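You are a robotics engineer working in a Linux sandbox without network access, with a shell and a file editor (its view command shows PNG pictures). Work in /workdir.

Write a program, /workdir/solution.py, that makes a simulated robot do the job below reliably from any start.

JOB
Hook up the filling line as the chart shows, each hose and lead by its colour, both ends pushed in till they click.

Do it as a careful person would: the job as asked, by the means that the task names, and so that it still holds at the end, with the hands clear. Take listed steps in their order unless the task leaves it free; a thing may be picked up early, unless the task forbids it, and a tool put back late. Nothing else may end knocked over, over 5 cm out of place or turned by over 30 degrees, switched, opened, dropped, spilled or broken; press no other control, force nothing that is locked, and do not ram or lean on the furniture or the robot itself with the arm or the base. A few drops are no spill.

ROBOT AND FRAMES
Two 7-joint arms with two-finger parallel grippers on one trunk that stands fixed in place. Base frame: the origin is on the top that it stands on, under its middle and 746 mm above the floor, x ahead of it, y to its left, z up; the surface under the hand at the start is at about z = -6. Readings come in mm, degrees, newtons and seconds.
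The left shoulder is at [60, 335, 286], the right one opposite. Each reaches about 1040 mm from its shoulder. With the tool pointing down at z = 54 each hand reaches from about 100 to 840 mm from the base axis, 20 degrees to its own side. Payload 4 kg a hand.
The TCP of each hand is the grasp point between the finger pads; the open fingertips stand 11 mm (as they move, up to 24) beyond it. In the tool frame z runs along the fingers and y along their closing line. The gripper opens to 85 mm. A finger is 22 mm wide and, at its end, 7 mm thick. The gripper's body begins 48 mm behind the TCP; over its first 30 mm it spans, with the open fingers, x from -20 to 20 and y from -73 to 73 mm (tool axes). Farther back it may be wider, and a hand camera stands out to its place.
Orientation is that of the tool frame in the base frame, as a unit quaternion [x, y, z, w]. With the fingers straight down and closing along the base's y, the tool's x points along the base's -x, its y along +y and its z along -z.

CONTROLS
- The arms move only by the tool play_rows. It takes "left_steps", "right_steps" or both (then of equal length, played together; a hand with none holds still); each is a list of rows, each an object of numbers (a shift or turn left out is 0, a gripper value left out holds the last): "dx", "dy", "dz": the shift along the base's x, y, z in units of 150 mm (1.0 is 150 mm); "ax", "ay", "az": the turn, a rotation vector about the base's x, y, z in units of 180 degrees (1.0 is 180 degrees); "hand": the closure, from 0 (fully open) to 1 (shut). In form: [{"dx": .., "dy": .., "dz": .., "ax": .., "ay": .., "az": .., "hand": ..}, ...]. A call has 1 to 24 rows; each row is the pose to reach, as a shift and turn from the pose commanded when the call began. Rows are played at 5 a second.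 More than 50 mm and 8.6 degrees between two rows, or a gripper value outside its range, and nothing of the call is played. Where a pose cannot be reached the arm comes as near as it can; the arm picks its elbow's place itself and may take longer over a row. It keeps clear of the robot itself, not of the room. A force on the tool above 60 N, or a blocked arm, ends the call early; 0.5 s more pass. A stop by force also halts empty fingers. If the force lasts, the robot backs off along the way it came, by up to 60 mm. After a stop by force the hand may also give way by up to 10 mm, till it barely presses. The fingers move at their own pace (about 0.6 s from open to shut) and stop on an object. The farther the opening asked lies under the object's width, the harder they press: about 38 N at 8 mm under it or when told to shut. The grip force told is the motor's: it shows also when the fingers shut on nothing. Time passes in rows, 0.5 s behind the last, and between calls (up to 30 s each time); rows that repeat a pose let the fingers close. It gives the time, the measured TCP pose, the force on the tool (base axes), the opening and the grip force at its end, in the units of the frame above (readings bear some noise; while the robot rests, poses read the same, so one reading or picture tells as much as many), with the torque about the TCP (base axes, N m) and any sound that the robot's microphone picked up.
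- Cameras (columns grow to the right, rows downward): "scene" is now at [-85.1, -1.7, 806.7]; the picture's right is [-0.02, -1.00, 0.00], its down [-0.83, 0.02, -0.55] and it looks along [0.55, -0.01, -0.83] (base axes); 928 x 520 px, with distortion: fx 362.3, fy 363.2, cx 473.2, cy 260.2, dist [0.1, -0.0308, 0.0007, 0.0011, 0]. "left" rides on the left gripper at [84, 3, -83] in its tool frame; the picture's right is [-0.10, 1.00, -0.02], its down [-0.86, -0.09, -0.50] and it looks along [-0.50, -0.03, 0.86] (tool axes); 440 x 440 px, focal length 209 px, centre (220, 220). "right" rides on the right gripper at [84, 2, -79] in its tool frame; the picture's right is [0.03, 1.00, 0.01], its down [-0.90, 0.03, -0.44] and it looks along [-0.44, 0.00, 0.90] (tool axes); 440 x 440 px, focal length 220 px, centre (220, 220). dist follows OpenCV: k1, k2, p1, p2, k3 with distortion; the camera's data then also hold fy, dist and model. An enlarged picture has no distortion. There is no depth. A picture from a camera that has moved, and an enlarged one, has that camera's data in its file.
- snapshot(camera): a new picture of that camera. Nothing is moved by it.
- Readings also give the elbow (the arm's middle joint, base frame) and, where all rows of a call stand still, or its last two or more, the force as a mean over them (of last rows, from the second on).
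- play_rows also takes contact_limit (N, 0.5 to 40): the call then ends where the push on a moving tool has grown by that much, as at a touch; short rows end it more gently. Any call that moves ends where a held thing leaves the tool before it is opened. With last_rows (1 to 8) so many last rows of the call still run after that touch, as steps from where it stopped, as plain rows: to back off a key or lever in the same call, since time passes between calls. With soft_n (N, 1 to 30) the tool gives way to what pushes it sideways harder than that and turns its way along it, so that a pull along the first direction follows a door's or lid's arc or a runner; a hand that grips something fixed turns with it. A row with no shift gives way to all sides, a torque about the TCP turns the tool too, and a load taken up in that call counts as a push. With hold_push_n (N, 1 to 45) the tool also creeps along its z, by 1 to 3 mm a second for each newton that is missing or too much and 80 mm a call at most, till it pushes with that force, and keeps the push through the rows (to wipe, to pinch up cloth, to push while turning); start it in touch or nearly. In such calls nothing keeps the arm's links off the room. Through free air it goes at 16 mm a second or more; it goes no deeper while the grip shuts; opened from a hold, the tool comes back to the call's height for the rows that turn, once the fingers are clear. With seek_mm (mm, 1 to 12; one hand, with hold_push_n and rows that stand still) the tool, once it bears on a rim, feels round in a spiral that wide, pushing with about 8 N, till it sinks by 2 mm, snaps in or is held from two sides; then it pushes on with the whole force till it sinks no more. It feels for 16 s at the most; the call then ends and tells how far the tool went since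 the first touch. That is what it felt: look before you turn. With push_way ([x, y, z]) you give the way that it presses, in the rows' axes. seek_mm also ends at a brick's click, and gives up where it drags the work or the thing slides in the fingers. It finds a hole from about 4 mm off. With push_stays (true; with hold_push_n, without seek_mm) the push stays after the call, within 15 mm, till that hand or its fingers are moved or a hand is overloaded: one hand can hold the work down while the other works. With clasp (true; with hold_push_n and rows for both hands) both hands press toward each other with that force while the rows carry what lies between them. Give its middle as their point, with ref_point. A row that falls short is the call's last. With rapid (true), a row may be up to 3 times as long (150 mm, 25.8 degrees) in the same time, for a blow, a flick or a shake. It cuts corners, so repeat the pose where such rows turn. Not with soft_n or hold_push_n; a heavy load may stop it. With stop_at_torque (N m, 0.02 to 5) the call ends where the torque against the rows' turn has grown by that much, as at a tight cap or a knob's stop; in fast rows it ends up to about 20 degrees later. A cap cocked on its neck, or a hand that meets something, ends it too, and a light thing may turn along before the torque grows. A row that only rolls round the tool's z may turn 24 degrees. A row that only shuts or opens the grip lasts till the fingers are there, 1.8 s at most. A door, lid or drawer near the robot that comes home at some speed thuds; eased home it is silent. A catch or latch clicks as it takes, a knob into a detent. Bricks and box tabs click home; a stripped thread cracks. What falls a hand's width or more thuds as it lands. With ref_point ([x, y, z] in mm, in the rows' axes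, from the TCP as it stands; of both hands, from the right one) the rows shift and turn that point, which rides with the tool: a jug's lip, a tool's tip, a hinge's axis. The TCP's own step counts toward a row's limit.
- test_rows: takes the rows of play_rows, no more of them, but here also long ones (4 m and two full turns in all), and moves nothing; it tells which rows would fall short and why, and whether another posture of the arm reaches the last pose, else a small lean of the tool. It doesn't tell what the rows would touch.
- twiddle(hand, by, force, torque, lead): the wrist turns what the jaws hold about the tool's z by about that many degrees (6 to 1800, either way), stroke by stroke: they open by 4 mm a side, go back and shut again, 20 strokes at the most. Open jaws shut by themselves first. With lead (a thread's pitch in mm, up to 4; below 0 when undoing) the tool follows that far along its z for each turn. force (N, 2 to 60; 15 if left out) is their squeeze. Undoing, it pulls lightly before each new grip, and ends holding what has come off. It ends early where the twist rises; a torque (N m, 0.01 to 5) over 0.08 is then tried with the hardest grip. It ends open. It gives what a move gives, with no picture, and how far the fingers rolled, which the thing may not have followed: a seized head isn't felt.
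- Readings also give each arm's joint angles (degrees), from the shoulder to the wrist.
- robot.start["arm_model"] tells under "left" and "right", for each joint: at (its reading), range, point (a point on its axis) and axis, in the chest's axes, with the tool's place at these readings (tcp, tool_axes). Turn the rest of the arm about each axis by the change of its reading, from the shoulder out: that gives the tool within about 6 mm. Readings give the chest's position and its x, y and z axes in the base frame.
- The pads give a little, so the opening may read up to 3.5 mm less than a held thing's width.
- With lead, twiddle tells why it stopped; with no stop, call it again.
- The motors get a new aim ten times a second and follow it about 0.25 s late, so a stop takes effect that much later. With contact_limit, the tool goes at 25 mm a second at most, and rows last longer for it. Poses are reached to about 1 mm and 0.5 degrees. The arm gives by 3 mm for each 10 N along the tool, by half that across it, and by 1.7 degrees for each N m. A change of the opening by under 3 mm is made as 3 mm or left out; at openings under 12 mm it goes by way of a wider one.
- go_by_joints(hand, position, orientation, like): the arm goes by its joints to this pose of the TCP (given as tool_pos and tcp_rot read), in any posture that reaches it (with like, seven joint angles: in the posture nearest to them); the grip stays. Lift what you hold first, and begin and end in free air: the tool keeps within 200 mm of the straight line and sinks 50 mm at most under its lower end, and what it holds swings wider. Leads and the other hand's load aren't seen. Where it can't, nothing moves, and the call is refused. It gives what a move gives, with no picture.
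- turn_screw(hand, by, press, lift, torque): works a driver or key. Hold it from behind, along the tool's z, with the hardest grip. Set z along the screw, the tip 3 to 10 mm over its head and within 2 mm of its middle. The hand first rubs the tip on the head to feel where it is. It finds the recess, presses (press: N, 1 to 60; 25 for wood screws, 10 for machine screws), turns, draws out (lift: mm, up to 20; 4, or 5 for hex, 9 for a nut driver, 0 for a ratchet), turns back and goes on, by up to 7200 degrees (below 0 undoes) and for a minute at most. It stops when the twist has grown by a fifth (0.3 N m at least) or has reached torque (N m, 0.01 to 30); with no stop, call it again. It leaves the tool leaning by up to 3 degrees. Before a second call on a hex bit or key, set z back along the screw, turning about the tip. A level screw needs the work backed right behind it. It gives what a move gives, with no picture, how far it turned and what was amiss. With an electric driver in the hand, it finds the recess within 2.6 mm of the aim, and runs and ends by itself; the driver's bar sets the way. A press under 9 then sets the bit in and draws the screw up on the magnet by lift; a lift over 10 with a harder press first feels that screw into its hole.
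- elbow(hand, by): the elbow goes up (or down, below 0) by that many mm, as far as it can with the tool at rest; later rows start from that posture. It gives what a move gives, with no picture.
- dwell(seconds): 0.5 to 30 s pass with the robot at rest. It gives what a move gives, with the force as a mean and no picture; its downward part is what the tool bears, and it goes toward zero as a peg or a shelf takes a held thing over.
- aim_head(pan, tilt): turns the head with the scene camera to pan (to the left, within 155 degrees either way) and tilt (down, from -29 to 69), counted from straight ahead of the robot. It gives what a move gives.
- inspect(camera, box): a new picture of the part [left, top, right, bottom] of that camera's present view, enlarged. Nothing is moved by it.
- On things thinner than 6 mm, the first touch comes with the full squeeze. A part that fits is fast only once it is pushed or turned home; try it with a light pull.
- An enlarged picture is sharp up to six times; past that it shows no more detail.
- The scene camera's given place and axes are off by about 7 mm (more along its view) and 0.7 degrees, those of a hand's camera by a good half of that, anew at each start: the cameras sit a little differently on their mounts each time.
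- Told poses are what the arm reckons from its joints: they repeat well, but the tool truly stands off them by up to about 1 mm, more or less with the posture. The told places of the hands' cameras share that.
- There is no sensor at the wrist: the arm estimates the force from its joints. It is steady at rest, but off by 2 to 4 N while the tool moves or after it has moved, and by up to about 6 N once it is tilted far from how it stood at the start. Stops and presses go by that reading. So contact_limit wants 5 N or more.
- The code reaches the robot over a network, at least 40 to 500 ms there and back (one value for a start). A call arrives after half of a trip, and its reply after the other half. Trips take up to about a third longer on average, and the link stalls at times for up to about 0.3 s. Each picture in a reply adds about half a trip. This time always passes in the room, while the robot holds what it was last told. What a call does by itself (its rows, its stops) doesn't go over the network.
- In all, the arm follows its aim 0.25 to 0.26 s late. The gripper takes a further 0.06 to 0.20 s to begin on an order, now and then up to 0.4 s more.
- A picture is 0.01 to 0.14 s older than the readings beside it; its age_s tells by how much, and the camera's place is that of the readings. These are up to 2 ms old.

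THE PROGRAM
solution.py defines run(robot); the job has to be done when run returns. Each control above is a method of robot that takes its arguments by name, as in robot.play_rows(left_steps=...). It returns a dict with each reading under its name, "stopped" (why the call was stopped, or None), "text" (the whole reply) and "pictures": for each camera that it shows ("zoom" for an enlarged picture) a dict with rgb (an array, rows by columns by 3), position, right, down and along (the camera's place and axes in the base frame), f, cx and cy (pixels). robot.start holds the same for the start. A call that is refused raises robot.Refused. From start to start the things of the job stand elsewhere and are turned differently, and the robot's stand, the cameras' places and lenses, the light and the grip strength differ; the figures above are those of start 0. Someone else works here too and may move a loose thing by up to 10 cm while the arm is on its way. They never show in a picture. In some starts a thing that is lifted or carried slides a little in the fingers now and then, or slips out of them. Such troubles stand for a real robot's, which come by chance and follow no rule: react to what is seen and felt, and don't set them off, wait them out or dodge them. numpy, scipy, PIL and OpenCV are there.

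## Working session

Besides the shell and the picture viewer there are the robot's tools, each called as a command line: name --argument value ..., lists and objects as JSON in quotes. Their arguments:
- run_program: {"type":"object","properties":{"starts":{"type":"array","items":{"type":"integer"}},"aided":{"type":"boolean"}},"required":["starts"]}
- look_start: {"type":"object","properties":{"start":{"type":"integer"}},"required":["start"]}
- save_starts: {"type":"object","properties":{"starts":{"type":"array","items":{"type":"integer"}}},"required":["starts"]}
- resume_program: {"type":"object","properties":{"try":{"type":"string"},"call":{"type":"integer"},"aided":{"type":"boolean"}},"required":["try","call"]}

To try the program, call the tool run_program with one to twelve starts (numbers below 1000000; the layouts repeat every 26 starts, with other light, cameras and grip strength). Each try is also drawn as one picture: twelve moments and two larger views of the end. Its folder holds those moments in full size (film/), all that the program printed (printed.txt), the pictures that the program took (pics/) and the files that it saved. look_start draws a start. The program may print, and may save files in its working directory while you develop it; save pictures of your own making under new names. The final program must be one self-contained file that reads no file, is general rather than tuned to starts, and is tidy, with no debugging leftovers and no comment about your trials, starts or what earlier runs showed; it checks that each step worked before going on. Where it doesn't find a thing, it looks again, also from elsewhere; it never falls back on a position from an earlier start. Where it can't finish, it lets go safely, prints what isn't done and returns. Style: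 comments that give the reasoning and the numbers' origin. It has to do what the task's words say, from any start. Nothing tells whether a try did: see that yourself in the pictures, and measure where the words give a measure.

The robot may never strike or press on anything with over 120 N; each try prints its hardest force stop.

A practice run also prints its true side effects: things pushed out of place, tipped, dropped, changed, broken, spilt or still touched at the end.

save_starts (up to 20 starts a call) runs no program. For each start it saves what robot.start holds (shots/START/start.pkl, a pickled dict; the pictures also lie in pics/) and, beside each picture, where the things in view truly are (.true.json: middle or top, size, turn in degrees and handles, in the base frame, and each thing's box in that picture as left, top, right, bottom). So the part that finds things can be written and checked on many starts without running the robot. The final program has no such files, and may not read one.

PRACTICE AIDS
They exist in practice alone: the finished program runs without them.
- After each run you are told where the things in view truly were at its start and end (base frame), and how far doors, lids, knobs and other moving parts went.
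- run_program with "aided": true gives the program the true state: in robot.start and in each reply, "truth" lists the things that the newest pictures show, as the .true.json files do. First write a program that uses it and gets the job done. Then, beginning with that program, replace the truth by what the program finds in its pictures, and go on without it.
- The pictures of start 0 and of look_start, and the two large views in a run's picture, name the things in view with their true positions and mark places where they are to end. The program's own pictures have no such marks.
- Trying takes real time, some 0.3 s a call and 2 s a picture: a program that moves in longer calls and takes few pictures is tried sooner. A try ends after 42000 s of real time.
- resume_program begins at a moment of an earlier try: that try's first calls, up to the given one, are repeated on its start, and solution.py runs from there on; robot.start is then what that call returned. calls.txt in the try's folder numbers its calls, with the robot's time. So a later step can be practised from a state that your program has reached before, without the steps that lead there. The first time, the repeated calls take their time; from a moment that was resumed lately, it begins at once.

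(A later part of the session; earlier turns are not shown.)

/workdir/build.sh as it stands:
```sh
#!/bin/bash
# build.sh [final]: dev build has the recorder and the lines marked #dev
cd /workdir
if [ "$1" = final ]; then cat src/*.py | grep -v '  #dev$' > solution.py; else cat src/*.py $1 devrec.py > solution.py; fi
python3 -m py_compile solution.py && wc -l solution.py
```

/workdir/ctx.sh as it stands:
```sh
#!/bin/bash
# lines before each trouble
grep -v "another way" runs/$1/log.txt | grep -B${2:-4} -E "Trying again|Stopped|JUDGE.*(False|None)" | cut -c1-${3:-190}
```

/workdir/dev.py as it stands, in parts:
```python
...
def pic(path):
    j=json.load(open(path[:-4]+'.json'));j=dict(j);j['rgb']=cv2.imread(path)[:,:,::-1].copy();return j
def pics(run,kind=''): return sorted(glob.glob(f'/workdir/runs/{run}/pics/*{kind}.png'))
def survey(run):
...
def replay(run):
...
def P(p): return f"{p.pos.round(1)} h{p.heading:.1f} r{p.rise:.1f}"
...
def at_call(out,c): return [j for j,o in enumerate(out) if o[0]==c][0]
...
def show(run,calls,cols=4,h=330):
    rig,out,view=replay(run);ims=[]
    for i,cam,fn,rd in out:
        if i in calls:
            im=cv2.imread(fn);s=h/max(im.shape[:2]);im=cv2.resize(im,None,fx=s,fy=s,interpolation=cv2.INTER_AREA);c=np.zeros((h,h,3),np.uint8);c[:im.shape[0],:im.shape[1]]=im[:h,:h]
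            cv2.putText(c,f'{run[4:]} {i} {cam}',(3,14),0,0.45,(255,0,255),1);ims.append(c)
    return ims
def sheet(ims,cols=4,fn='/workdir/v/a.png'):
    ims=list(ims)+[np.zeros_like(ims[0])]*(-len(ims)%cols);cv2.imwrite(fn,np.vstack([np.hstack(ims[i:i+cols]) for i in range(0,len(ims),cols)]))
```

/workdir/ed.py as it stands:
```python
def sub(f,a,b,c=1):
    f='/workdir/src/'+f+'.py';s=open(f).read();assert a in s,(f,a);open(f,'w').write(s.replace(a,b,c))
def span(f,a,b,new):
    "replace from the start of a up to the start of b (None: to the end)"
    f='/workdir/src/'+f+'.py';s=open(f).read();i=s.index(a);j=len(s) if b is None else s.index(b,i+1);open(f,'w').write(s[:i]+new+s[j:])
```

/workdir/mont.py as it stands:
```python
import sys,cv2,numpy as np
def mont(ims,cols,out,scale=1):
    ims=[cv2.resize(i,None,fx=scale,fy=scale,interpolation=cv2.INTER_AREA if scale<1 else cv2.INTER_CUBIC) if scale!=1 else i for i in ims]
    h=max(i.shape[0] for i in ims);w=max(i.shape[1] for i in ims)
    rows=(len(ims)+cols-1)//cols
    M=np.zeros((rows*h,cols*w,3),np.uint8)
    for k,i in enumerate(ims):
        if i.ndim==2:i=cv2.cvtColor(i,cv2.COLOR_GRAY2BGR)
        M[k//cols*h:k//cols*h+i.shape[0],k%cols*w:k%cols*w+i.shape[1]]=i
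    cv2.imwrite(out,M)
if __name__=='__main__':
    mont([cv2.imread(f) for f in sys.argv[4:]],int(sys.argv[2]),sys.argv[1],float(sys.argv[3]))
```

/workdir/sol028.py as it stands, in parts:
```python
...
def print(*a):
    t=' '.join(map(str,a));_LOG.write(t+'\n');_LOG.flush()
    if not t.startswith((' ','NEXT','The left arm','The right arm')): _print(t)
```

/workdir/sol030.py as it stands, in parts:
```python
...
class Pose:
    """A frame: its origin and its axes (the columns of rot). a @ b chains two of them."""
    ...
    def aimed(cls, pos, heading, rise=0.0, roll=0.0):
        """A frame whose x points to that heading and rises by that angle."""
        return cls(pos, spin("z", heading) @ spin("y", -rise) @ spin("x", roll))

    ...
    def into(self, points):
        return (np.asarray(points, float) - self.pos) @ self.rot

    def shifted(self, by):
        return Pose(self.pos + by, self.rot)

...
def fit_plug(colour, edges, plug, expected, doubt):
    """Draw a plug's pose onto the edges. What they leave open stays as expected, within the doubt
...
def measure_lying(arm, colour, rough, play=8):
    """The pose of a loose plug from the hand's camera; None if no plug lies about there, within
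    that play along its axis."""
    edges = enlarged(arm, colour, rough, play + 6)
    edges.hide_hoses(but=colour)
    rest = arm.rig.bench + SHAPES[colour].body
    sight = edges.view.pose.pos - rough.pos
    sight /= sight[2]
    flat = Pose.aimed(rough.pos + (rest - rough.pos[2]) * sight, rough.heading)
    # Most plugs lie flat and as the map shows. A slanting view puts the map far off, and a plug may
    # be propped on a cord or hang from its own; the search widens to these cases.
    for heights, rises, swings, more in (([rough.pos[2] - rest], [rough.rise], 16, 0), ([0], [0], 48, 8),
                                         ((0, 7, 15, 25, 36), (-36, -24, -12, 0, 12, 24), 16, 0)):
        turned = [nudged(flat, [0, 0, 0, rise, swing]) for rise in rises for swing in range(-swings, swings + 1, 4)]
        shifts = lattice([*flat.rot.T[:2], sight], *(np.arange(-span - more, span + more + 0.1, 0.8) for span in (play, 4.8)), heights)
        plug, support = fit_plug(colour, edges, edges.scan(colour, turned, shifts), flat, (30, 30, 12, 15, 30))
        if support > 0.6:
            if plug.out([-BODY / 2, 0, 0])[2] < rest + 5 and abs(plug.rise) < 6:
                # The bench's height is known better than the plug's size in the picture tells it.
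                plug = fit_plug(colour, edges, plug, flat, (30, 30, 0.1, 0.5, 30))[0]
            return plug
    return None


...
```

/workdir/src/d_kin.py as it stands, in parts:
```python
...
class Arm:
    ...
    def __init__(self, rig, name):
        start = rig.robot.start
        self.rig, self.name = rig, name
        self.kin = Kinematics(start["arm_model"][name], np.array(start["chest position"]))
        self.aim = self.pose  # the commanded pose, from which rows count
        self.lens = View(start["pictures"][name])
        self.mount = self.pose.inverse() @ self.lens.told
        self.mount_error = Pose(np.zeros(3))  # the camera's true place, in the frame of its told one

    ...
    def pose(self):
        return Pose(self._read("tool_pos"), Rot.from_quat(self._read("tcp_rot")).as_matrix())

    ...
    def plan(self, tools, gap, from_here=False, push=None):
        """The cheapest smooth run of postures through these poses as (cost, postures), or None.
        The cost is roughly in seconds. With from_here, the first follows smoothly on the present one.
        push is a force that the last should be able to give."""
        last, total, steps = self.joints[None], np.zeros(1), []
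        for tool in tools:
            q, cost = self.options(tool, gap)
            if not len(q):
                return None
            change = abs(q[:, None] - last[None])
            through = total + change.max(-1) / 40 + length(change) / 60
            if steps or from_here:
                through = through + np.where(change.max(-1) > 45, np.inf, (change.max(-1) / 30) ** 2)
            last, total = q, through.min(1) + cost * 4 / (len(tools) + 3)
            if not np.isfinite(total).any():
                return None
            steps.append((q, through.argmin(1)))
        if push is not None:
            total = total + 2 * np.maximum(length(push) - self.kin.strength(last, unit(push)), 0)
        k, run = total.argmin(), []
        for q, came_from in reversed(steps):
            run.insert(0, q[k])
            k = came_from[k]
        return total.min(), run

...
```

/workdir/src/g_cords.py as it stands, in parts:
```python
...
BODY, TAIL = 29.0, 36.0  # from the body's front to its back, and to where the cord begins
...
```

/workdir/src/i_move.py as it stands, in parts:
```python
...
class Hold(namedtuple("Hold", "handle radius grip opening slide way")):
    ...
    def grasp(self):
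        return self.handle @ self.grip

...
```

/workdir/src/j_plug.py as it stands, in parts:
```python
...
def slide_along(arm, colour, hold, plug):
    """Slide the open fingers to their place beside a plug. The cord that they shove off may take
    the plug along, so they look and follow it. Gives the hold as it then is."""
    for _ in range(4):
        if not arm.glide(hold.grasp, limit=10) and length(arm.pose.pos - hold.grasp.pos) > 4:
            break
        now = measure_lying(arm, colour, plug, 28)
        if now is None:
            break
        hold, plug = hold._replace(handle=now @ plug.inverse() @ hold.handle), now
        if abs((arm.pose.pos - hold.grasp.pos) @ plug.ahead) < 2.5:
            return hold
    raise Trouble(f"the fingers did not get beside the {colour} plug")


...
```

run_program --starts '[3028,2014,3054,3022]'

```text
start 3028: the program ran to its end; ended at 1824 s after 1015 calls; force stops 1, the hardest at 60 N; side effects: none; picture: runs/033_start3028/film.png
truly, at the start (base frame, mm): red hose middle [382.0, 65.0, -2.0]; red coupler middle [322.0, 167.0, 1.0], turned -149.0 degrees; red coupler middle [418.0, -49.0, 1.0], turned 11.0 degrees; yellow hose middle [347.0, 104.0, 2.0]; yellow coupler middle [356.0, 218.0, 1.0], turned 178.0 degrees; yellow coupler middle [351.0, -11.0, 1.0], turned 1.0 degrees; blue hose middle [178.0, -39.0, -3.0]; blue coupler middle [215.0, 138.0, 1.0], turned -1.0 degrees; blue coupler middle [136.0, -214.0, 1.0], turned 145.0 degrees; green hose middle [303.0, -541.0, -3.0]; green coupler middle [357.0, -370.0, 1.0], turned 172.0 degrees; green coupler middle [214.0, -695.0, 1.0], turned -32.0 degrees; white lead middle [391.0, -229.0, -4.0]; white plug middle [268.0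, -93.0, 0.0], turned -107.0 degrees; white plug middle [429.0, -409.0, 0.0], turned -16.0 degrees; black lead middle [276.0, -298.0, -4.0]
truly, at the end (base frame, mm): red hose middle [415.0, 67.0, 33.0]; red coupler middle [480.0, 123.0, 39.0], turned -91.0 degrees; red coupler middle [478.0, 23.0, 39.0], turned 96.0 degrees; yellow hose middle [418.0, -71.0, 27.0]; yellow coupler middle [477.0, -26.0, 39.0], turned -93.0 degrees; yellow coupler middle [477.0, -96.0, 39.0], turned -91.0 degrees; blue hose middle [392.0, -251.0, 29.0]; blue coupler middle [476.0, -142.0, 39.0], turned 90.0 degrees; blue coupler middle [472.0, -351.0, 39.0], turned 88.0 degrees; green hose middle [394.0, -284.0, 20.0]; green coupler middle [475.0, -187.0, 39.0], turned 59.0 degrees; green coupler middle [472.0, -396.0, 38.0], turned -168.0 degrees; white lead middle [390.0, -342.0, 19.0]; white plug middle [475.0, -237.0, 39.0], turned 88.0 degrees; white plug middle [472.0, -467.0, 39.0], turned 87.0 degrees; black lead middle [389.0, -410.0, 18.0]
Trying again, since the black plug is not where it was seen.
Trying again, since a finger came down on something beside the black cord.
Trying again, since a finger came down on something beside the black cord.
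Trying again, since the hand met something over the white cord.
Trying again, since the white plug is not where it was seen.
Trying again, since the fingers did not close on the white cord alone.
Trying again, since the fingers did not close on the white cord alone.
Trying again, since the fingers did not close on the white cord alone.
Trying again, since the fingers did not close on the white cord alone.
Trying again, since the fingers did not close on the white cord alone.
Trying again, since the fingers did not close on the white cord alone.
Trying again, since the fingers did not close on the white cord alone.
Trying again, since the fingers did not close on the white cord alone.
Trying again, since the fingers did not close on the white cord alone.
Trying again, since the fingers did not close on the white cord alone.
Trying again, since the fingers did not close on the white cord alone.
Trying again, since the white plug slipped out of the fingers at SWITCH START.
All twelve ends are home as the chart shows.

start 2014: the program ran to its end; ended at 1088 s after 578 calls; force stops 0; side effects: none; picture: runs/033_start2014/film.png
truly, at the start (base frame, mm): red hose middle [382.0, 65.0, -2.0]; red coupler middle [322.0, 167.0, 1.0], turned -149.0 degrees; red coupler middle [418.0, -49.0, 1.0], turned 11.0 degrees; yellow hose middle [347.0, 104.0, 2.0]; yellow coupler middle [356.0, 218.0, 1.0], turned 178.0 degrees; yellow coupler middle [351.0, -11.0, 1.0], turned 1.0 degrees; blue hose middle [178.0, -39.0, -3.0]; blue coupler middle [215.0, 138.0, 1.0], turned -1.0 degrees; blue coupler middle [136.0, -214.0, 1.0], turned 145.0 degrees; green hose middle [303.0, -541.0, -3.0]; green coupler middle [357.0, -370.0, 1.0], turned 172.0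 degrees; green coupler middle [214.0, -695.0, 1.0], turned -32.0 degrees; white lead middle [391.0, -229.0, -4.0]; white plug middle [268.0, -93.0, 0.0], turned -107.0 degrees; white plug middle [429.0, -409.0, 0.0], turned -16.0 degrees; black lead middle [276.0, -298.0, -4.0]
truly, at the end (base frame, mm): red hose middle [415.0, 67.0, 33.0]; red coupler middle [480.0, 123.0, 39.0], turned -91.0 degrees; red coupler middle [478.0, 23.0, 39.0], turned 101.0 degrees; yellow hose middle [419.0, -63.0, 21.0]; yellow coupler middle [478.0, -26.0, 39.0], turned -91.0 degrees; yellow coupler middle [477.0, -97.0, 39.0], turned -91.0 degrees; blue hose middle [392.0, -251.0, 29.0]; blue coupler middle [476.0, -141.0, 39.0], turned 89.0 degrees; blue coupler middle [473.0, -351.0, 39.0], turned 89.0 degrees; green hose middle [393.0, -282.0, 22.0]; green coupler middle [475.0, -187.0, 39.0], turned 54.0 degrees; green coupler middle [471.0, -396.0, 39.0], turned 81.0 degrees; white lead middle [387.0, -348.0, 25.0]; white plug middle [475.0, -237.0, 39.0], turned -86.0 degrees; white plug middle [472.0, -466.0, 39.0], turned 91.0 degrees; black lead middle [389.0, -389.0, 20.0]
Trying again, since a finger came down on something beside the green cord.
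Trying again, since a finger came down on something beside the white cord.
All twelve ends are home as the chart shows.

start 3054: the program ran to its end; ended at 1173 s after 667 calls; force stops 0; side effects: none; picture: runs/033_start3054/film.png
truly, at the start (base frame, mm): red hose middle [382.0, 65.0, -2.0]; red coupler middle [322.0, 167.0, 1.0], turned -149.0 degrees; red coupler middle [418.0, -49.0, 1.0], turned 11.0 degrees; yellow hose middle [347.0, 104.0, 2.0]; yellow coupler middle [356.0, 218.0, 1.0], turned 178.0 degrees; yellow coupler middle [351.0, -11.0, 1.0], turned 1.0 degrees; blue hose middle [178.0, -39.0, -3.0]; blue coupler middle [215.0, 138.0, 1.0], turned -1.0 degrees; blue coupler middle [136.0, -214.0, 1.0], turned 145.0 degrees; green hose middle [303.0, -540.0, -3.0]; green coupler middle [357.0, -369.0, 1.0], turned 172.0 degrees; white lead middle [391.0, -229.0, -4.0]; white plug middle [268.0, -93.0, 0.0], turned -107.0 degrees; white plug middle [429.0, -409.0, 0.0], turned -16.0 degrees; black lead middle [276.0, -298.0, -4.0]; black plug middle [377.0, -142.0, 0.0], turned 126.0 degrees
truly, at the end (base frame, mm): red hose middle [415.0, 67.0, 33.0]; red coupler middle [480.0, 123.0, 39.0], turned -92.0 degrees; red coupler middle [478.0, 24.0, 39.0], turned 100.0 degrees; yellow hose middle [418.0, -62.0, 21.0]; yellow coupler middle [477.0, -26.0, 39.0], turned -92.0 degrees; yellow coupler middle [477.0, -96.0, 39.0], turned -91.0 degrees; blue hose middle [393.0, -250.0, 28.0]; blue coupler middle [476.0, -141.0, 39.0], turned 91.0 degrees; blue coupler middle [473.0, -351.0, 39.0], turned 89.0 degrees; green hose middle [394.0, -284.0, 21.0]; green coupler middle [475.0, -187.0, 39.0], turned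 56.0 degrees; green coupler middle [472.0, -396.0, 39.0], turned 76.0 degrees; white lead middle [390.0, -344.0, 18.0]; white plug middle [475.0, -236.0, 39.0], turned -94.0 degrees; white plug middle [472.0, -466.0, 39.0], turned 90.0 degrees; black lead middle [384.0, -416.0, 23.0]
Trying again, since the hand met something over the white cord.
Trying again, since the yellow plug is not where it was seen.
Trying again, since the yellow plug is not where it was seen.
Trying again, since the yellow plug is not where it was seen.
Trying again, since the hand met something over the yellow cord.
Trying again, since the yellow plug is not where it was seen.
All twelve ends are home as the chart shows.

start 3022: the program ran to its end; ended at 1119 s after 565 calls; force stops 0; side effects: none; picture: runs/033_start3022/film.png
truly, at the start (base frame, mm): red hose middle [445.0, 46.0, 5.0]; red coupler middle [457.0, 164.0, 8.0], turned -3.0 degrees; red coupler middle [416.0, -71.0, 8.0], turned 161.0 degrees; yellow hose middle [239.0, 90.0, 5.0]; yellow coupler middle [295.0, 190.0, 8.0], turned 155.0 degrees; yellow coupler middle [175.0, -5.0, 8.0], turned 144.0 degrees; blue hose middle [335.0, 121.0, 4.0]; blue coupler middle [348.0, 299.0, 8.0], turned 179.0 degrees; blue coupler middle [302.0, -55.0, 8.0], turned -19.0 degrees; green hose middle [277.0, -434.0, 4.0]; green coupler middle [245.0, -259.0, 8.0], turned -158.0 degrees; green coupler middle [248.0, -607.0, 8.0], turned -21.0 degrees; white lead middle [441.0, -439.0, 3.0]; white plug middle [435.0, -257.0, 7.0], turned -161.0 degrees; white plug middle [339.0, -593.0, 7.0], turned -56.0 degrees; black lead middle [335.0, -202.0, 3.0]
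truly, at the end (base frame, mm): red hose middle [414.0, 90.0, 42.0]; red coupler middle [477.0, 148.0, 46.0], turned -90.0 degrees; red coupler middle [479.0, 48.0, 46.0], turned -94.0 degrees; yellow hose middle [416.0, -31.0, 41.0]; yellow coupler middle [480.0, -2.0, 46.0], turned -90.0 degrees; yellow coupler middle [481.0, -72.0, 46.0], turned -87.0 degrees; blue hose middle [405.0, -233.0, 29.0]; blue coupler middle [482.0, -117.0, 46.0], turned -30.0 degrees; blue coupler middle [485.0, -327.0, 46.0], turned 92.0 degrees; green hose middle [402.0, -264.0, 34.0]; green coupler middle [482.0, -162.0, 46.0], turned -88.0 degrees; green coupler middle [486.0, -372.0, 46.0], turned 100.0 degrees; white lead middle [404.0, -338.0, 26.0]; white plug middle [484.0, -212.0, 46.0], turned 90.0 degrees; white plug middle [488.0, -442.0, 46.0], turned -97.0 degrees; black lead middle [399.0, -377.0, 31.0]
Trying again, since a finger came down on something beside the blue cord.
All twelve ends are home as the chart shows.
```

```bash
cd /workdir && grep -v "another way" runs/033_start3028/log.txt | awk '/^NEXT/{p=($2=="white")} p' | cut -c1-150 | awk 'NR<=48 || NR>85' | head -110; python3 - <<'E'
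import pickle
log=pickle.load(open('/workdir/runs/033_start3028/log.pkl','rb'))
for i,(n,a,r) in enumerate(log):
    if r.get('stopped') and 'changed by as much' not in r['stopped']: print(i,n,r['stopped'][:150],{k:v for k,v in a.items() if 'steps' not in k})
E
```

```text
NEXT white [(35, [-231.0, -219.0], 'left'), (10, [-11.0, -537.0], None)] call 348
  lying white [ 476.1 -421.3    1.6] h-79.6 r0.0 1.4 0.63
  TOW right r 2 at [ -54. -426.    2.] h-64 lean 35 roll 0 endroll 0 open 22 slide 0 cost 12.3 to [-185. -354.] ['green']
  STOP 356 stopped in row 3 (right hand): the force on the tool changed by as much as was asked; the  None
Trying again, since the hand met something over the white cord.
NEXT white [(35, [-231.0, -219.0], 'left'), (20, [-11.0, -537.0], None)] call 361
  lying white [ 474.3 -420.7    0.7] h-80.3 r-1.7 0.4 0.44
  lying white [ 475.2 -398.5    0.6] h-24.3 r6.6 0.3 0.14
  lying white [ 474.3 -420.7    0.9] h-80.4 r-1.6 0.6 0.45
Trying again, since the white plug is not where it was seen.
NEXT white [(35, [-231.0, -219.0], 'left'), (60, [-11.0, -537.0], None)] call 369
  lying white [261.4 -92.1   4.4] h160.3 r-3.6 4.1 0.94
  HOOK left PUMP START swing -161 at [-225. -219.   11.] h161 lean 10 roll 0 endroll 0 open 26 slide 0 cost 3.5 to [-120. -360.]
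  lying white [262.  -91.9   3.5] h160.5 r-2.8 3.2 0.98
  took left gap 14.1 grip 40.8 off [ 0.52 -0.42  0.24]
  held [-1.  -0.1 -0.3] h0.3 r-0.5 0.54
  held [ 9.5 -0.1  7.5] h0.1 r8.5 0.36
  hole [-0.   -0.03  0.75]
  push cap 36 [0.5 0. ] -16.9:0 -13.8:-1 -10.9:1 -9.7:3 -9.0:7 -8.2:9 -5.6:9 -5.1:12 -4.6:13 -4.1:16 -3.6:19 -1.8:18 0.8:20! [ 0.4 -0.3]
  disc [-0.   0.2  0.8] 0.85
  standout [0.6 0.2 0.2] h-0.0 r0.5 0.89
  JUDGE PUMP START True
NEXT white [(20, [-11.0, -576.0], None)] call 406
  lying white [ 469.4 -444.     9.5] h-33.6 r9.0 9.3 0.88
  TOW right r 7 at [ -11. -567.   16.] h-32 lean 0 roll 17 endroll 17 open 20 slide 0 cost 10.9 to [-158. -562.] []
  lying white [ 468.2 -441.3    5.5] h-32.7 r-3.9 5.3 0.98
  took right gap 0.0 grip 31.0 off [-0.12 -0.22  1.7 ]
Trying again, since the fingers did not close on the white cord alone.
NEXT white [(30, [-11.0, -575.0], None)] call 424
  lying white [ 469.4 -443.3    8.2] h-34.2 r8.3 7.9 0.85
  TOW right r 7 at [ -11. -567.   15.] h-33 lean 0 roll 24 endroll 24 open 20 slide 8 cost 12.7 to [-158. -562.] []
  lying white [ 468.6 -441.8    5.4] h-33.0 r-3.6 5.2 0.97
  lying white [ 469.5 -442.     4.9] h-33.0 r-4.7 4.6 0.92
  took right gap 0.0 grip 31.1 off [-1.52  0.1   0.47]
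Trying again, since the fingers did not close on the white cord alone.
NEXT white [(40, [-12.0, -576.0], None)] call 444
  lying white [ 468.7 -444.1    9.1] h-34.2 r9.1 8.8 0.83
  TOW right r 7 at [ -11. -567.   16.] h-33 lean 0 roll 17 endroll 17 open 20 slide -14 cost 12.5 to [-159. -562.] []
  lying white [ 467.2 -441.1    5.7] h-33.6 r-3.2 5.4 0.98
  lying white [ 469.1 -441.8    4.9] h-33.6 r-3.7 4.7 0.97
  lying white [ 469.4 -442.1    4.8] h-33.6 r-3.8 4.6 0.97
  took right gap 0.0 grip 30.5 off [0.14 0.38 2.44]
Trying again, since the fingers did not close on the white cord alone.
NEXT white [(50, [-11.0, -574.0], None)] call 466
  lying white [ 468.9 -442.8    9.5] h-34.2 r8.8 9.3 0.84
  TOW right r 7 at [ -11. -566.   16.] h-33 lean 0 roll 17 endroll 17 open 20 slide -26 cost 14.7 to [-140. -486.] []
  lying white [ 467.3 -440.2    5.6] h-33.7 r-2.4 5.3 0.99
  lying white [ 469.1 -441.     5.1] h-33.6 r-3.7 4.8 0.97
  TOW right r 7 at [ -12. -565.    7.] h-33 lean 0 roll 24 endroll 24 open 20 slide 0 cost 15.8 to [-138. -635.] []
  lying white [ 466.  -440.5    4.8] h-32.9 r-4.1 4.6 0.98
  took right gap 0.0 grip 33.1 off [-0.03  0.28  0.19]
Trying again, since the fingers did not close on the white cord alone.
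NEXT white [(110, [-11.0, -574.0], None)] call 840
  lying white [ 471.1 -441.4    7.8] h-33.8 r6.9 7.5 0.79
  TOW left r 2 at [-143. -477.    2.] h-77 lean 20 roll 0 endroll 0 open 16 slide 0 cost 15.1 to [-195. -391.] []
  took left gap 2.3 grip 40.6 off [ 0.34  0.17 -0.04]
NEXT white [(11, [-95.0, -523.0], 'right')] call 859
  lying white [ 387.6 -388.1    5.4] h-49.5 r-9.6 5.2 0.76
  HOOK right SWITCH START swing 48 at [ -94. -513.   12.] h-48 lean 10 roll 0 endroll 0 open 20 slide 32 cost 7.6 to [-120. -590.]
  lying white [ 388.5 -388.4    4.5] h-49.8 r-7.3 4.3 0.82
  lying white [ 387.8 -388.2    3.9] h-49.7 r-2.9 3.7 0.71
  STOP 871 stopped in row 1 (right hand): the force on the tool passed its limit at 60 N (the reading None
  took right gap 0.0 grip 31.3 off [ 1.08  0.75 11.15]
Trying again, since the fingers did not close on the white cord alone.
NEXT white [(21, [-95.0, -525.0], 'right')] call 877
  lying white [ 387.5 -388.7    5.6] h-48.3 r-9.7 5.4 0.81
  HOOK right SWITCH START swing 47 at [ -94. -513.   12.] h-47 lean 10 roll 0 endroll 0 open 20 slide 26 cost 7.0 to [-120. -590.]
  lying white [ 388.2 -389.     4.5] h-48.4 r-6.1 4.3 0.82
  lying white [ 387.5 -388.5    3.9] h-48.6 r-3.1 3.6 0.68
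  took right gap 0.0 grip 30.8 off [-0.57  1.04 11.15]
Trying again, since the fingers did not close on the white cord alone.
NEXT white [(30, [-93.0, -523.0], 'right')] call 895
  lying white [ 390.2 -388.5    5.2] h-48.2 r-7.4 4.9 0.82
  HOOK right SWITCH START swing 47 at [ -91. -513.   12.] h-47 lean 10 roll 0 endroll 0 open 20 slide 44 cost 8.8 to [-120. -590.]
  lying white [ 391.  -388.9    4. ] h-48.3 r-6.0 3.8 0.86
  lying white [ 390.1 -388.4    3.9] h-48.3 r-2.9 3.7 0.67
  took right gap 12.5 grip 40.8 off [-0.87  0.01  6.25]
  held [-1.   0.1 -0.3] h-0.3 r-0.5 0.83
  hole [-0.    1.85  3.64]
  STOP 922 stopped in row 1 (right hand): the held thing left the tool; the commanded pose is now the None
  push cap 38 [0.2 0.9] -16.5:0 -13.7:1 -10.9:2 -8.8:3 -8.6:9 -8.6:16 -8.8:21 -8.7:26 [0.4 4.4]
Trying again, since the white plug slipped out of the fingers at SWITCH START.
  disc [-0.   1.4  6. ] 0.9
  standout [-10.8   0.    0. ] h0.5 r0.1 0.26
  JUDGE SWITCH START False
  AGAIN right SWITCH START at [ -29. -590.   46.] h0 lean 10 roll 0 endroll 0 open 24 slide 0 cost 4.9 to [ -19. -590.]
  disc [0.  2.  1.6] 0.92
  standout [-12.9   0.2   0.2] h-0.8 r0.5 0.28
  disc [0.  2.  1.6] 0.92
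  standout [-12.7   0.3   0.1] h-0.8 r0.4 0.28
  JUDGE SWITCH START None
NEXT white [(5, [-14.0, -602.0], 'right')] call 940
  lying white [ 463.9 -466.1    5.7] h-28.6 r-6.1 5.4 0.95
  TOW right r 2 at [ -83. -548.    2.] h-42 lean 0 roll 0 endroll 0 open 22 slide 0 cost 10.0 to [-136. -519.] []
  took right gap 2.7 grip 41.1 off [-0.4  -0.26 -0.22]
NEXT white [(5, [-61.0, -571.0], 'right')] call 956
  lying white [ 418.1 -434.8    6. ] h-29.5 r-6.1 5.7 0.88
  HOOK right SWITCH START swing 28 at [ -62. -559.   13.] h-28 lean 10 roll 0 endroll 0 open 26 slide 0 cost 2.9 to [-120. -590.]
  lying white [ 419.1 -435.     4.1] h-29.5 r-3.4 3.8 0.89
  took right gap 14.1 grip 40.7 off [-0.32  0.38 -0.04]
  held [0.7 0.5 0.6] h-0.3 r0.5 0.81
  hole [0.   1.94 1.97]
  push cap 29 [-0.4  0.8] -17.0:0 -14.0:-1 -11.2:-0 -8.9:2 -6.7:5 -3.9:4 -2.7:6 -1.6:8 -0.9:10 3.3:8! [-0.2 -1.6]
  disc [0.  2.  3.2] 0.86
  standout [ 1.2 -0.1  0.1] h-0.1 r-0.2 0.98
  JUDGE SWITCH START True
  disc [-0.   0.6 -1.2] 0.87
  standout [-0.4  0.2 -0. ] h0.7 r-0.3 0.83
  JUDGE URN OUT True
  disc [-0.  -0.4  0. ] 0.87
871 play_rows stopped in row 1 (right hand): the force on the tool passed its limit at 60 N (the readings are from after the stop); the commanded pose is now the me {}
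922 play_rows stopped in row 1 (right hand): the held thing left the tool; the commanded pose is now the measured one {}
```

```bash
cd /workdir && python3 - <<'E'
from ed import *
span('h_fit','''            if plug.out([-BODY / 2, 0, 0])[2] < rest + 5''','''    return None


def measure_held''','''            # Only its size in the picture tells its height, and that errs by some percent of the
            # distance. Within that, it rests on the bench: flat, or tilted on its lower end.
            lift = plug.out([(0, 0, 0), (3 - BODY, 0, 0)])[:, 2].min() - rest
            if lift > 0.06 * (edges.view.pose.pos[2] - rest):
                return plug
            if abs(plug.rise) > 6:
                return plug.shifted(-lift * sight)
            return fit_plug(colour, edges, plug, flat, (30, 30, 0.1, 0.5, 30))[0]
''')
sub('j_plug','''        if abs((arm.pose.pos - hold.grasp.pos) @ plug.ahead) < 2.5:
''','''        off = arm.pose.pos - hold.grasp.pos
        if abs(off @ plug.ahead) < 2.5 and off[2] < 2:
''')
E
grep -v "another way" runs/033_start3054/log.txt | awk '/^NEXT/{p=($2=="yellow")} p' | cut -c1-150 | head -32;  ./ctx.sh 033_start3054 3 150 | head -4;  ./ctx.sh 033_start3028 5 150 | head -18; python3 - <<'E'
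from dev import *
rig,out,view=replay('033_start3028')
for i,cam,fn,rd in out:
    if 406<i<423 or 859<i<876: print(i,cam,round(rig.line.into(pic(fn)['position'])[2]))
E
```

```text
NEXT yellow [(29, [-147.0, -143.0], 'right'), (16, [-62.0, 86.0], 'left')] call 469
  lying yellow [430.9 214.5   4.6] h83.0 r-11.0 3.5 1.0
  HOOK left FILTER OUT swing -84 at [-61.  90.  11.] h84 lean 10 roll 0 endroll 0 open 28 slide 0 cost 2.4 to [-120. -150.]
  lying yellow [431.  215.    3.5] h83.0 r-10.8 2.4 1.0
  took left gap 16.0 grip 44.7 off [0.21 0.52 0.18]
  held [-1.1  0.4 -0.7] h0.3 r-0.0 0.94
  hole [-0.   -0.15  0.05]
  push cap 38 [-0.4 -0.6] -13.9:0 -12.9:1 -12.5:8 -11.6:11 -10.8:14 -8.0:14 -7.3:16 -7.1:19 -5.8:22 -3.4:23! [0.1 1.4]
  disc [0.  0.  0.8] 0.88
  standout [-0.2 -0.   0.4] h-0.3 r0.9 0.99
  JUDGE FILTER OUT True
NEXT yellow [(21, [-60.0, -184.0], None)] call 509
  lying yellow [408.3 -86.4   2.1] h-130.4 r-4.7 1.0 0.25
  lying yellow [408.3 -86.4   2.1] h-130.4 r-4.7 1.0 0.25
  lying yellow [408.  -87.1  -7.5] h-131.4 r-35.9 -8.7 0.26
  lying yellow [405.8 -84.5  13.3] h-136.0 r7.3 12.2 0.25
  lying yellow [405.8 -84.5  13.3] h-136.0 r7.3 12.2 0.25
  lying yellow [408.7 -82.4  -1.3] h-118.1 r-31.0 -2.4 0.32
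  lying yellow [407.9 -84.2  -0.2] h-137.0 r3.8 -1.3 0.29
  lying yellow [412.5 -80.3   3.3] h-130.6 r2.6 2.2 0.28
  lying yellow [407.5 -82.7   8.8] h-116.1 r-38.3 7.7 0.35
Trying again, since the yellow plug is not where it was seen.
NEXT yellow [(31, [-60.0, -184.0], None)] call 527
  lying yellow [408.5 -87.1   0.8] h-128.9 r1.7 -0.3 0.26
  lying yellow [408.5 -87.1   0.8] h-128.9 r1.7 -0.3 0.26
  lying yellow [406.8 -87.1  -5.2] h-133.1 r-35.7 -6.3 0.33
  lying yellow [406.6 -84.1   7.8] h-138.0 r9.0 6.6 0.24
  lying yellow [412.8 -79.9   4.7] h-131.2 r6.4 3.6 0.27
  lying yellow [408.1 -82.3   5.2] h-117.2 r-36.3 4.0 0.33
  lying yellow [410.3 -84.1  -8.5] h-134.5 r-7.1 -9.6 0.28
  lying yellow [413.  -80.6   1.6] h-130.4 r0.8 0.5 0.26
  lying yellow [407.3 -83.8   8.7] h-117.0 r-34.0 7.5 0.3
  standout [ 2.  -0.8 -0.1] h-1.1 r-0.8 0.66
  disc [-0.   0.2 -0.4] 0.72
  standout [-3.6  0.2  0.4] h-0.0 r0.6 0.99
  JUDGE NOZZLES B False
  push cap 39 [-0.5  0.4] -15.8:0 -12.4:-2 -9.2:-1 -8.4:0 -8.0:3 -4.9:6 -4.2:8 -4.1:8 -3.5:11 -3.1:13 -2.8:14 -0.9:16 -0.7:19 -0.7:22 -0.7:24 -0.7:25+
  disc [ 0.   0.  -0.8] 0.7
  standout [-0.2  0.1  0.1] h0.2 r0.1 0.98
  disc [-0.  -0.2  0.6] 0.72
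  standout [-1.4  0.7  0.2] h0.1 r-0.3 1.0
  JUDGE NOZZLES B False
--
  JUDGE NOZZLES B True
NEXT black [(33, [-117.0, -244.0], 'left'), (16, [-22.0, -505.0], None), (13, [-225.0, -641.0], 'right')] call 164
  lying black [ 253.5 -513.3    0.3] h-97.1 r0.0 0.0 0.0
  lying black [ 253.5 -513.3    0.3] h-97.1 r0.0 0.0 0.0
  lying black [ 253.5 -513.3    0.3] h-97.1 r0.0 0.0 0.0
Trying again, since the black plug is not where it was seen.
NEXT black [(33, [-117.0, -244.0], 'left'), (19, [-21.0, -505.0], None)] call 176
  lying black [ 462.1 -383.8    1.8] h73.6 r1.6 1.5 0.62
  TOW left r 2 at [-145. -480.    2.] h-62 lean 20 roll 0 endroll 0 open 16 slide 0 cost 19.5 to [-276. -408.] ['green']
Trying again, since a finger came down on something beside the black cord.
--
409 right 235
410 right 816
416 right 816
862 right 816
863 right 816
867 right 200
870 right 200
```

```bash
cd /workdir && sed -i "s#^def pics(run,kind=''): return sorted(glob.glob(f'/workdir/runs/{run}/pics/\*{kind}.png'))#def pics(run,kind=''): return sorted(glob.glob(f'/workdir/runs/{run}/pics/*{kind}.png'),key=lambda p:int(os.path.basename(p).split('_')[0]))#" dev.py && grep -c "key=lambda p:int" dev.py; grep -v "another way" runs/033_start3054/log.txt | awk '/^NEXT/{p=($2=="yellow")} p' | cut -c1-150 | grep -v "lying.* 0\.[0-4][0-9]*$" | sed -n '13,32p'; rm -f v/a.png; python3 - <<'E'
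from dev import *
run='033_start3054'
rig,out,view=replay(run)
c=[i for i,cam,fn,rd in out if (509<=i<=524 or 560<i<612) and cam!='scene']
print(c)
sheet(show(run,c,h=300)[:15],5)
E
```

```text
1
Trying again, since the yellow plug is not where it was seen.
NEXT yellow [(31, [-60.0, -184.0], None)] call 527
Trying again, since the yellow plug is not where it was seen.
NEXT yellow [(42, [-60.0, -185.0], None)] call 545
Trying again, since the yellow plug is not where it was seen.
NEXT yellow [(29, [-7.0, -123.0], None)] call 563
  lying yellow [478.8  -2.9   4.5] h46.9 r0.8 3.4 0.86
  TOW left r 3.5 at [ -34. -157.    4.] h37 lean 20 roll 0 endroll 0 open 22 slide 0 cost 4.4 to [-134. -158.] []
  STOP 569 stopped in row 3 (left hand): the force on the tool changed by as much as was asked; the c None
Trying again, since the hand met something over the yellow cord.
NEXT yellow [(30, [-9.0, -125.0], None)] call 574
Trying again, since the yellow plug is not where it was seen.
NEXT yellow [(40, [-9.0, -125.0], None)] call 587
  lying yellow [477.8  -2.   10.5] h47.3 r4.4 9.4 0.58
  lying yellow [477.8  -2.   10.5] h47.3 r4.4 9.4 0.58
  lying yellow [477.8  -2.   10.5] h47.2 r4.3 9.4 0.59
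  lying yellow [477.6  -1.9  10.4] h47.3 r4.2 9.3 0.62
  TOW left r 3.5 at [ -64. -155.    4.] h63 lean 20 roll 0 endroll 0 open 22 slide 0 cost 9.3 to [-124. -156.] []
  took left gap 4.8 grip 45.4 off [ 1.26 -1.92  1.24]
  STOP 600 stopped in row 3 (left hand): the force on the tool changed by as much as was asked; the c None
[509, 511, 512, 514, 515, 517, 518, 561, 563, 565, 566, 577, 579, 580, 582, 583, 590, 591, 593, 594, 610, 611]
```

View /workdir/v/a.png

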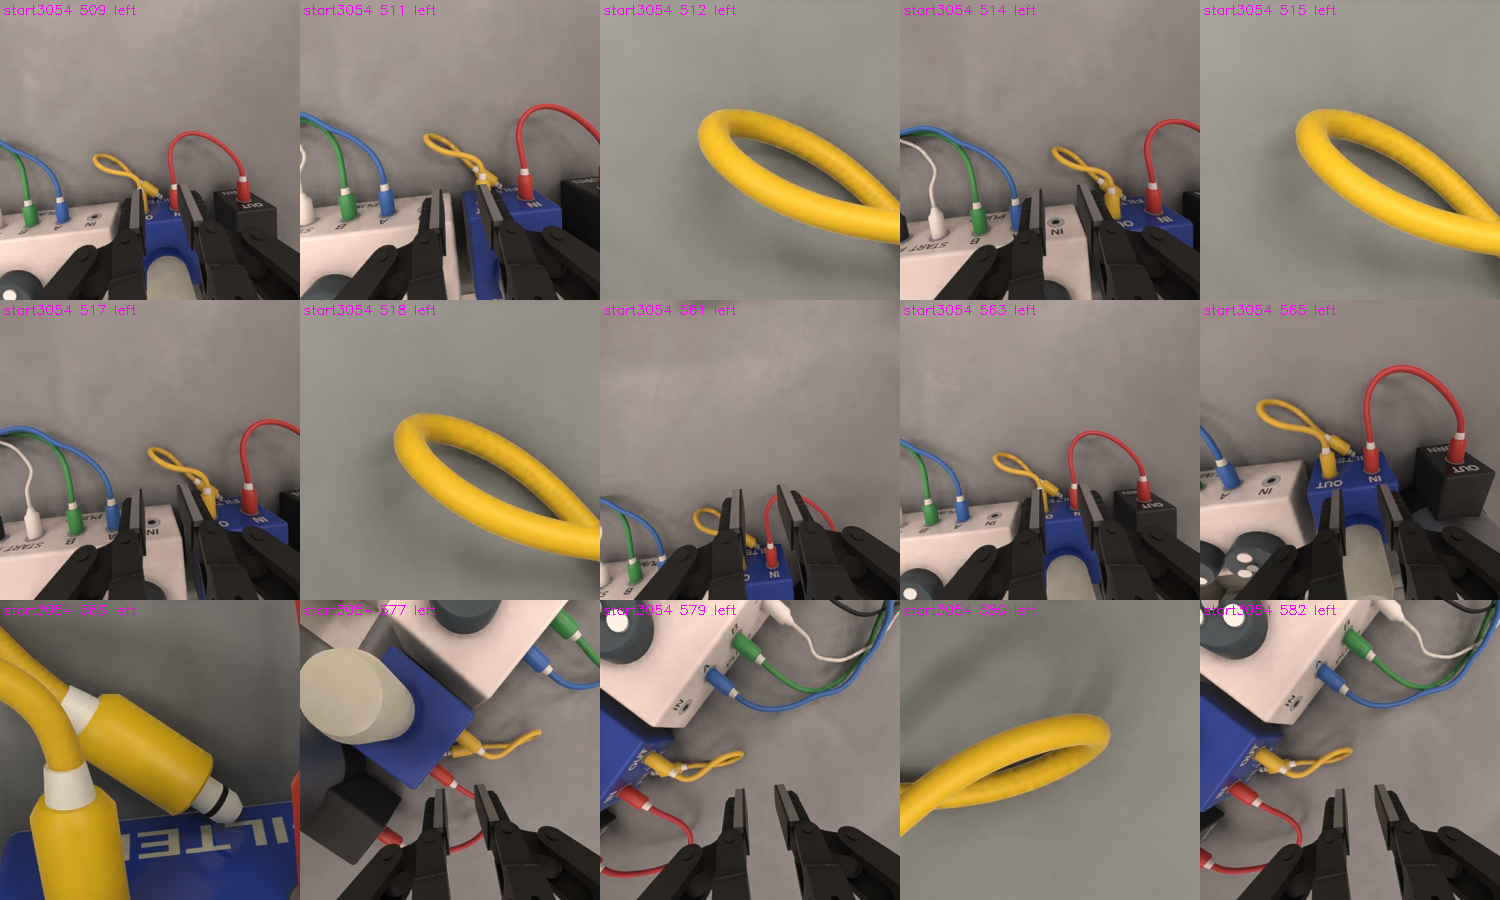

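```bash
cd /workdir && cat > t37.py <<'E'
import dev
from dev import *
rig,out,view=replay('033_start3028')
for c,rough in ((416,Pose.aimed([469.4,-444,9.5],-33.6,9)),(410,Pose.aimed([469.4,-444,0],-33.6)),(867,Pose.aimed([387.6,-388.1,5.4],-49.5,-9.6)),(863,Pose.aimed([387.6,-388.1,0],-49.5))):
    v=view(at_call(out,c));rig.look=lambda *a:v
    print(c,round(rig.line.into(v.pose.pos)[2]),P(measure_lying(rig.arms['right'],'white',rough)),'rest',rig.bench+7)
E
python3 t37.py; ./build.sh
```

```text
  lying white [ 468.2 -441.3    5.5] h-32.7 r-3.8 5.3 0.98
416 132 [ 472.3 -442.7    0.3] h-34.9 r0.1 rest 0.26836318366497025
  lying white [ 469.4 -444.     9.4] h-33.6 r8.9 9.2 0.88
410 238 [ 468.8 -443.8    4.3] h-33.6 r8.9 rest 0.26836318366497025
  lying white [ 388.4 -388.4    4.5] h-49.8 r-7.6 4.2 0.82
867 148 [ 389.6 -390.     0.3] h-49.8 r-7.6 rest 0.26836318366497025
  lying white [ 387.8 -388.4    5.7] h-49.6 r-4.7 5.4 0.77
863 208 [ 389.4 -389.9    0.3] h-50.3 r0.1 rest 0.26836318366497025
1990 solution.py
```

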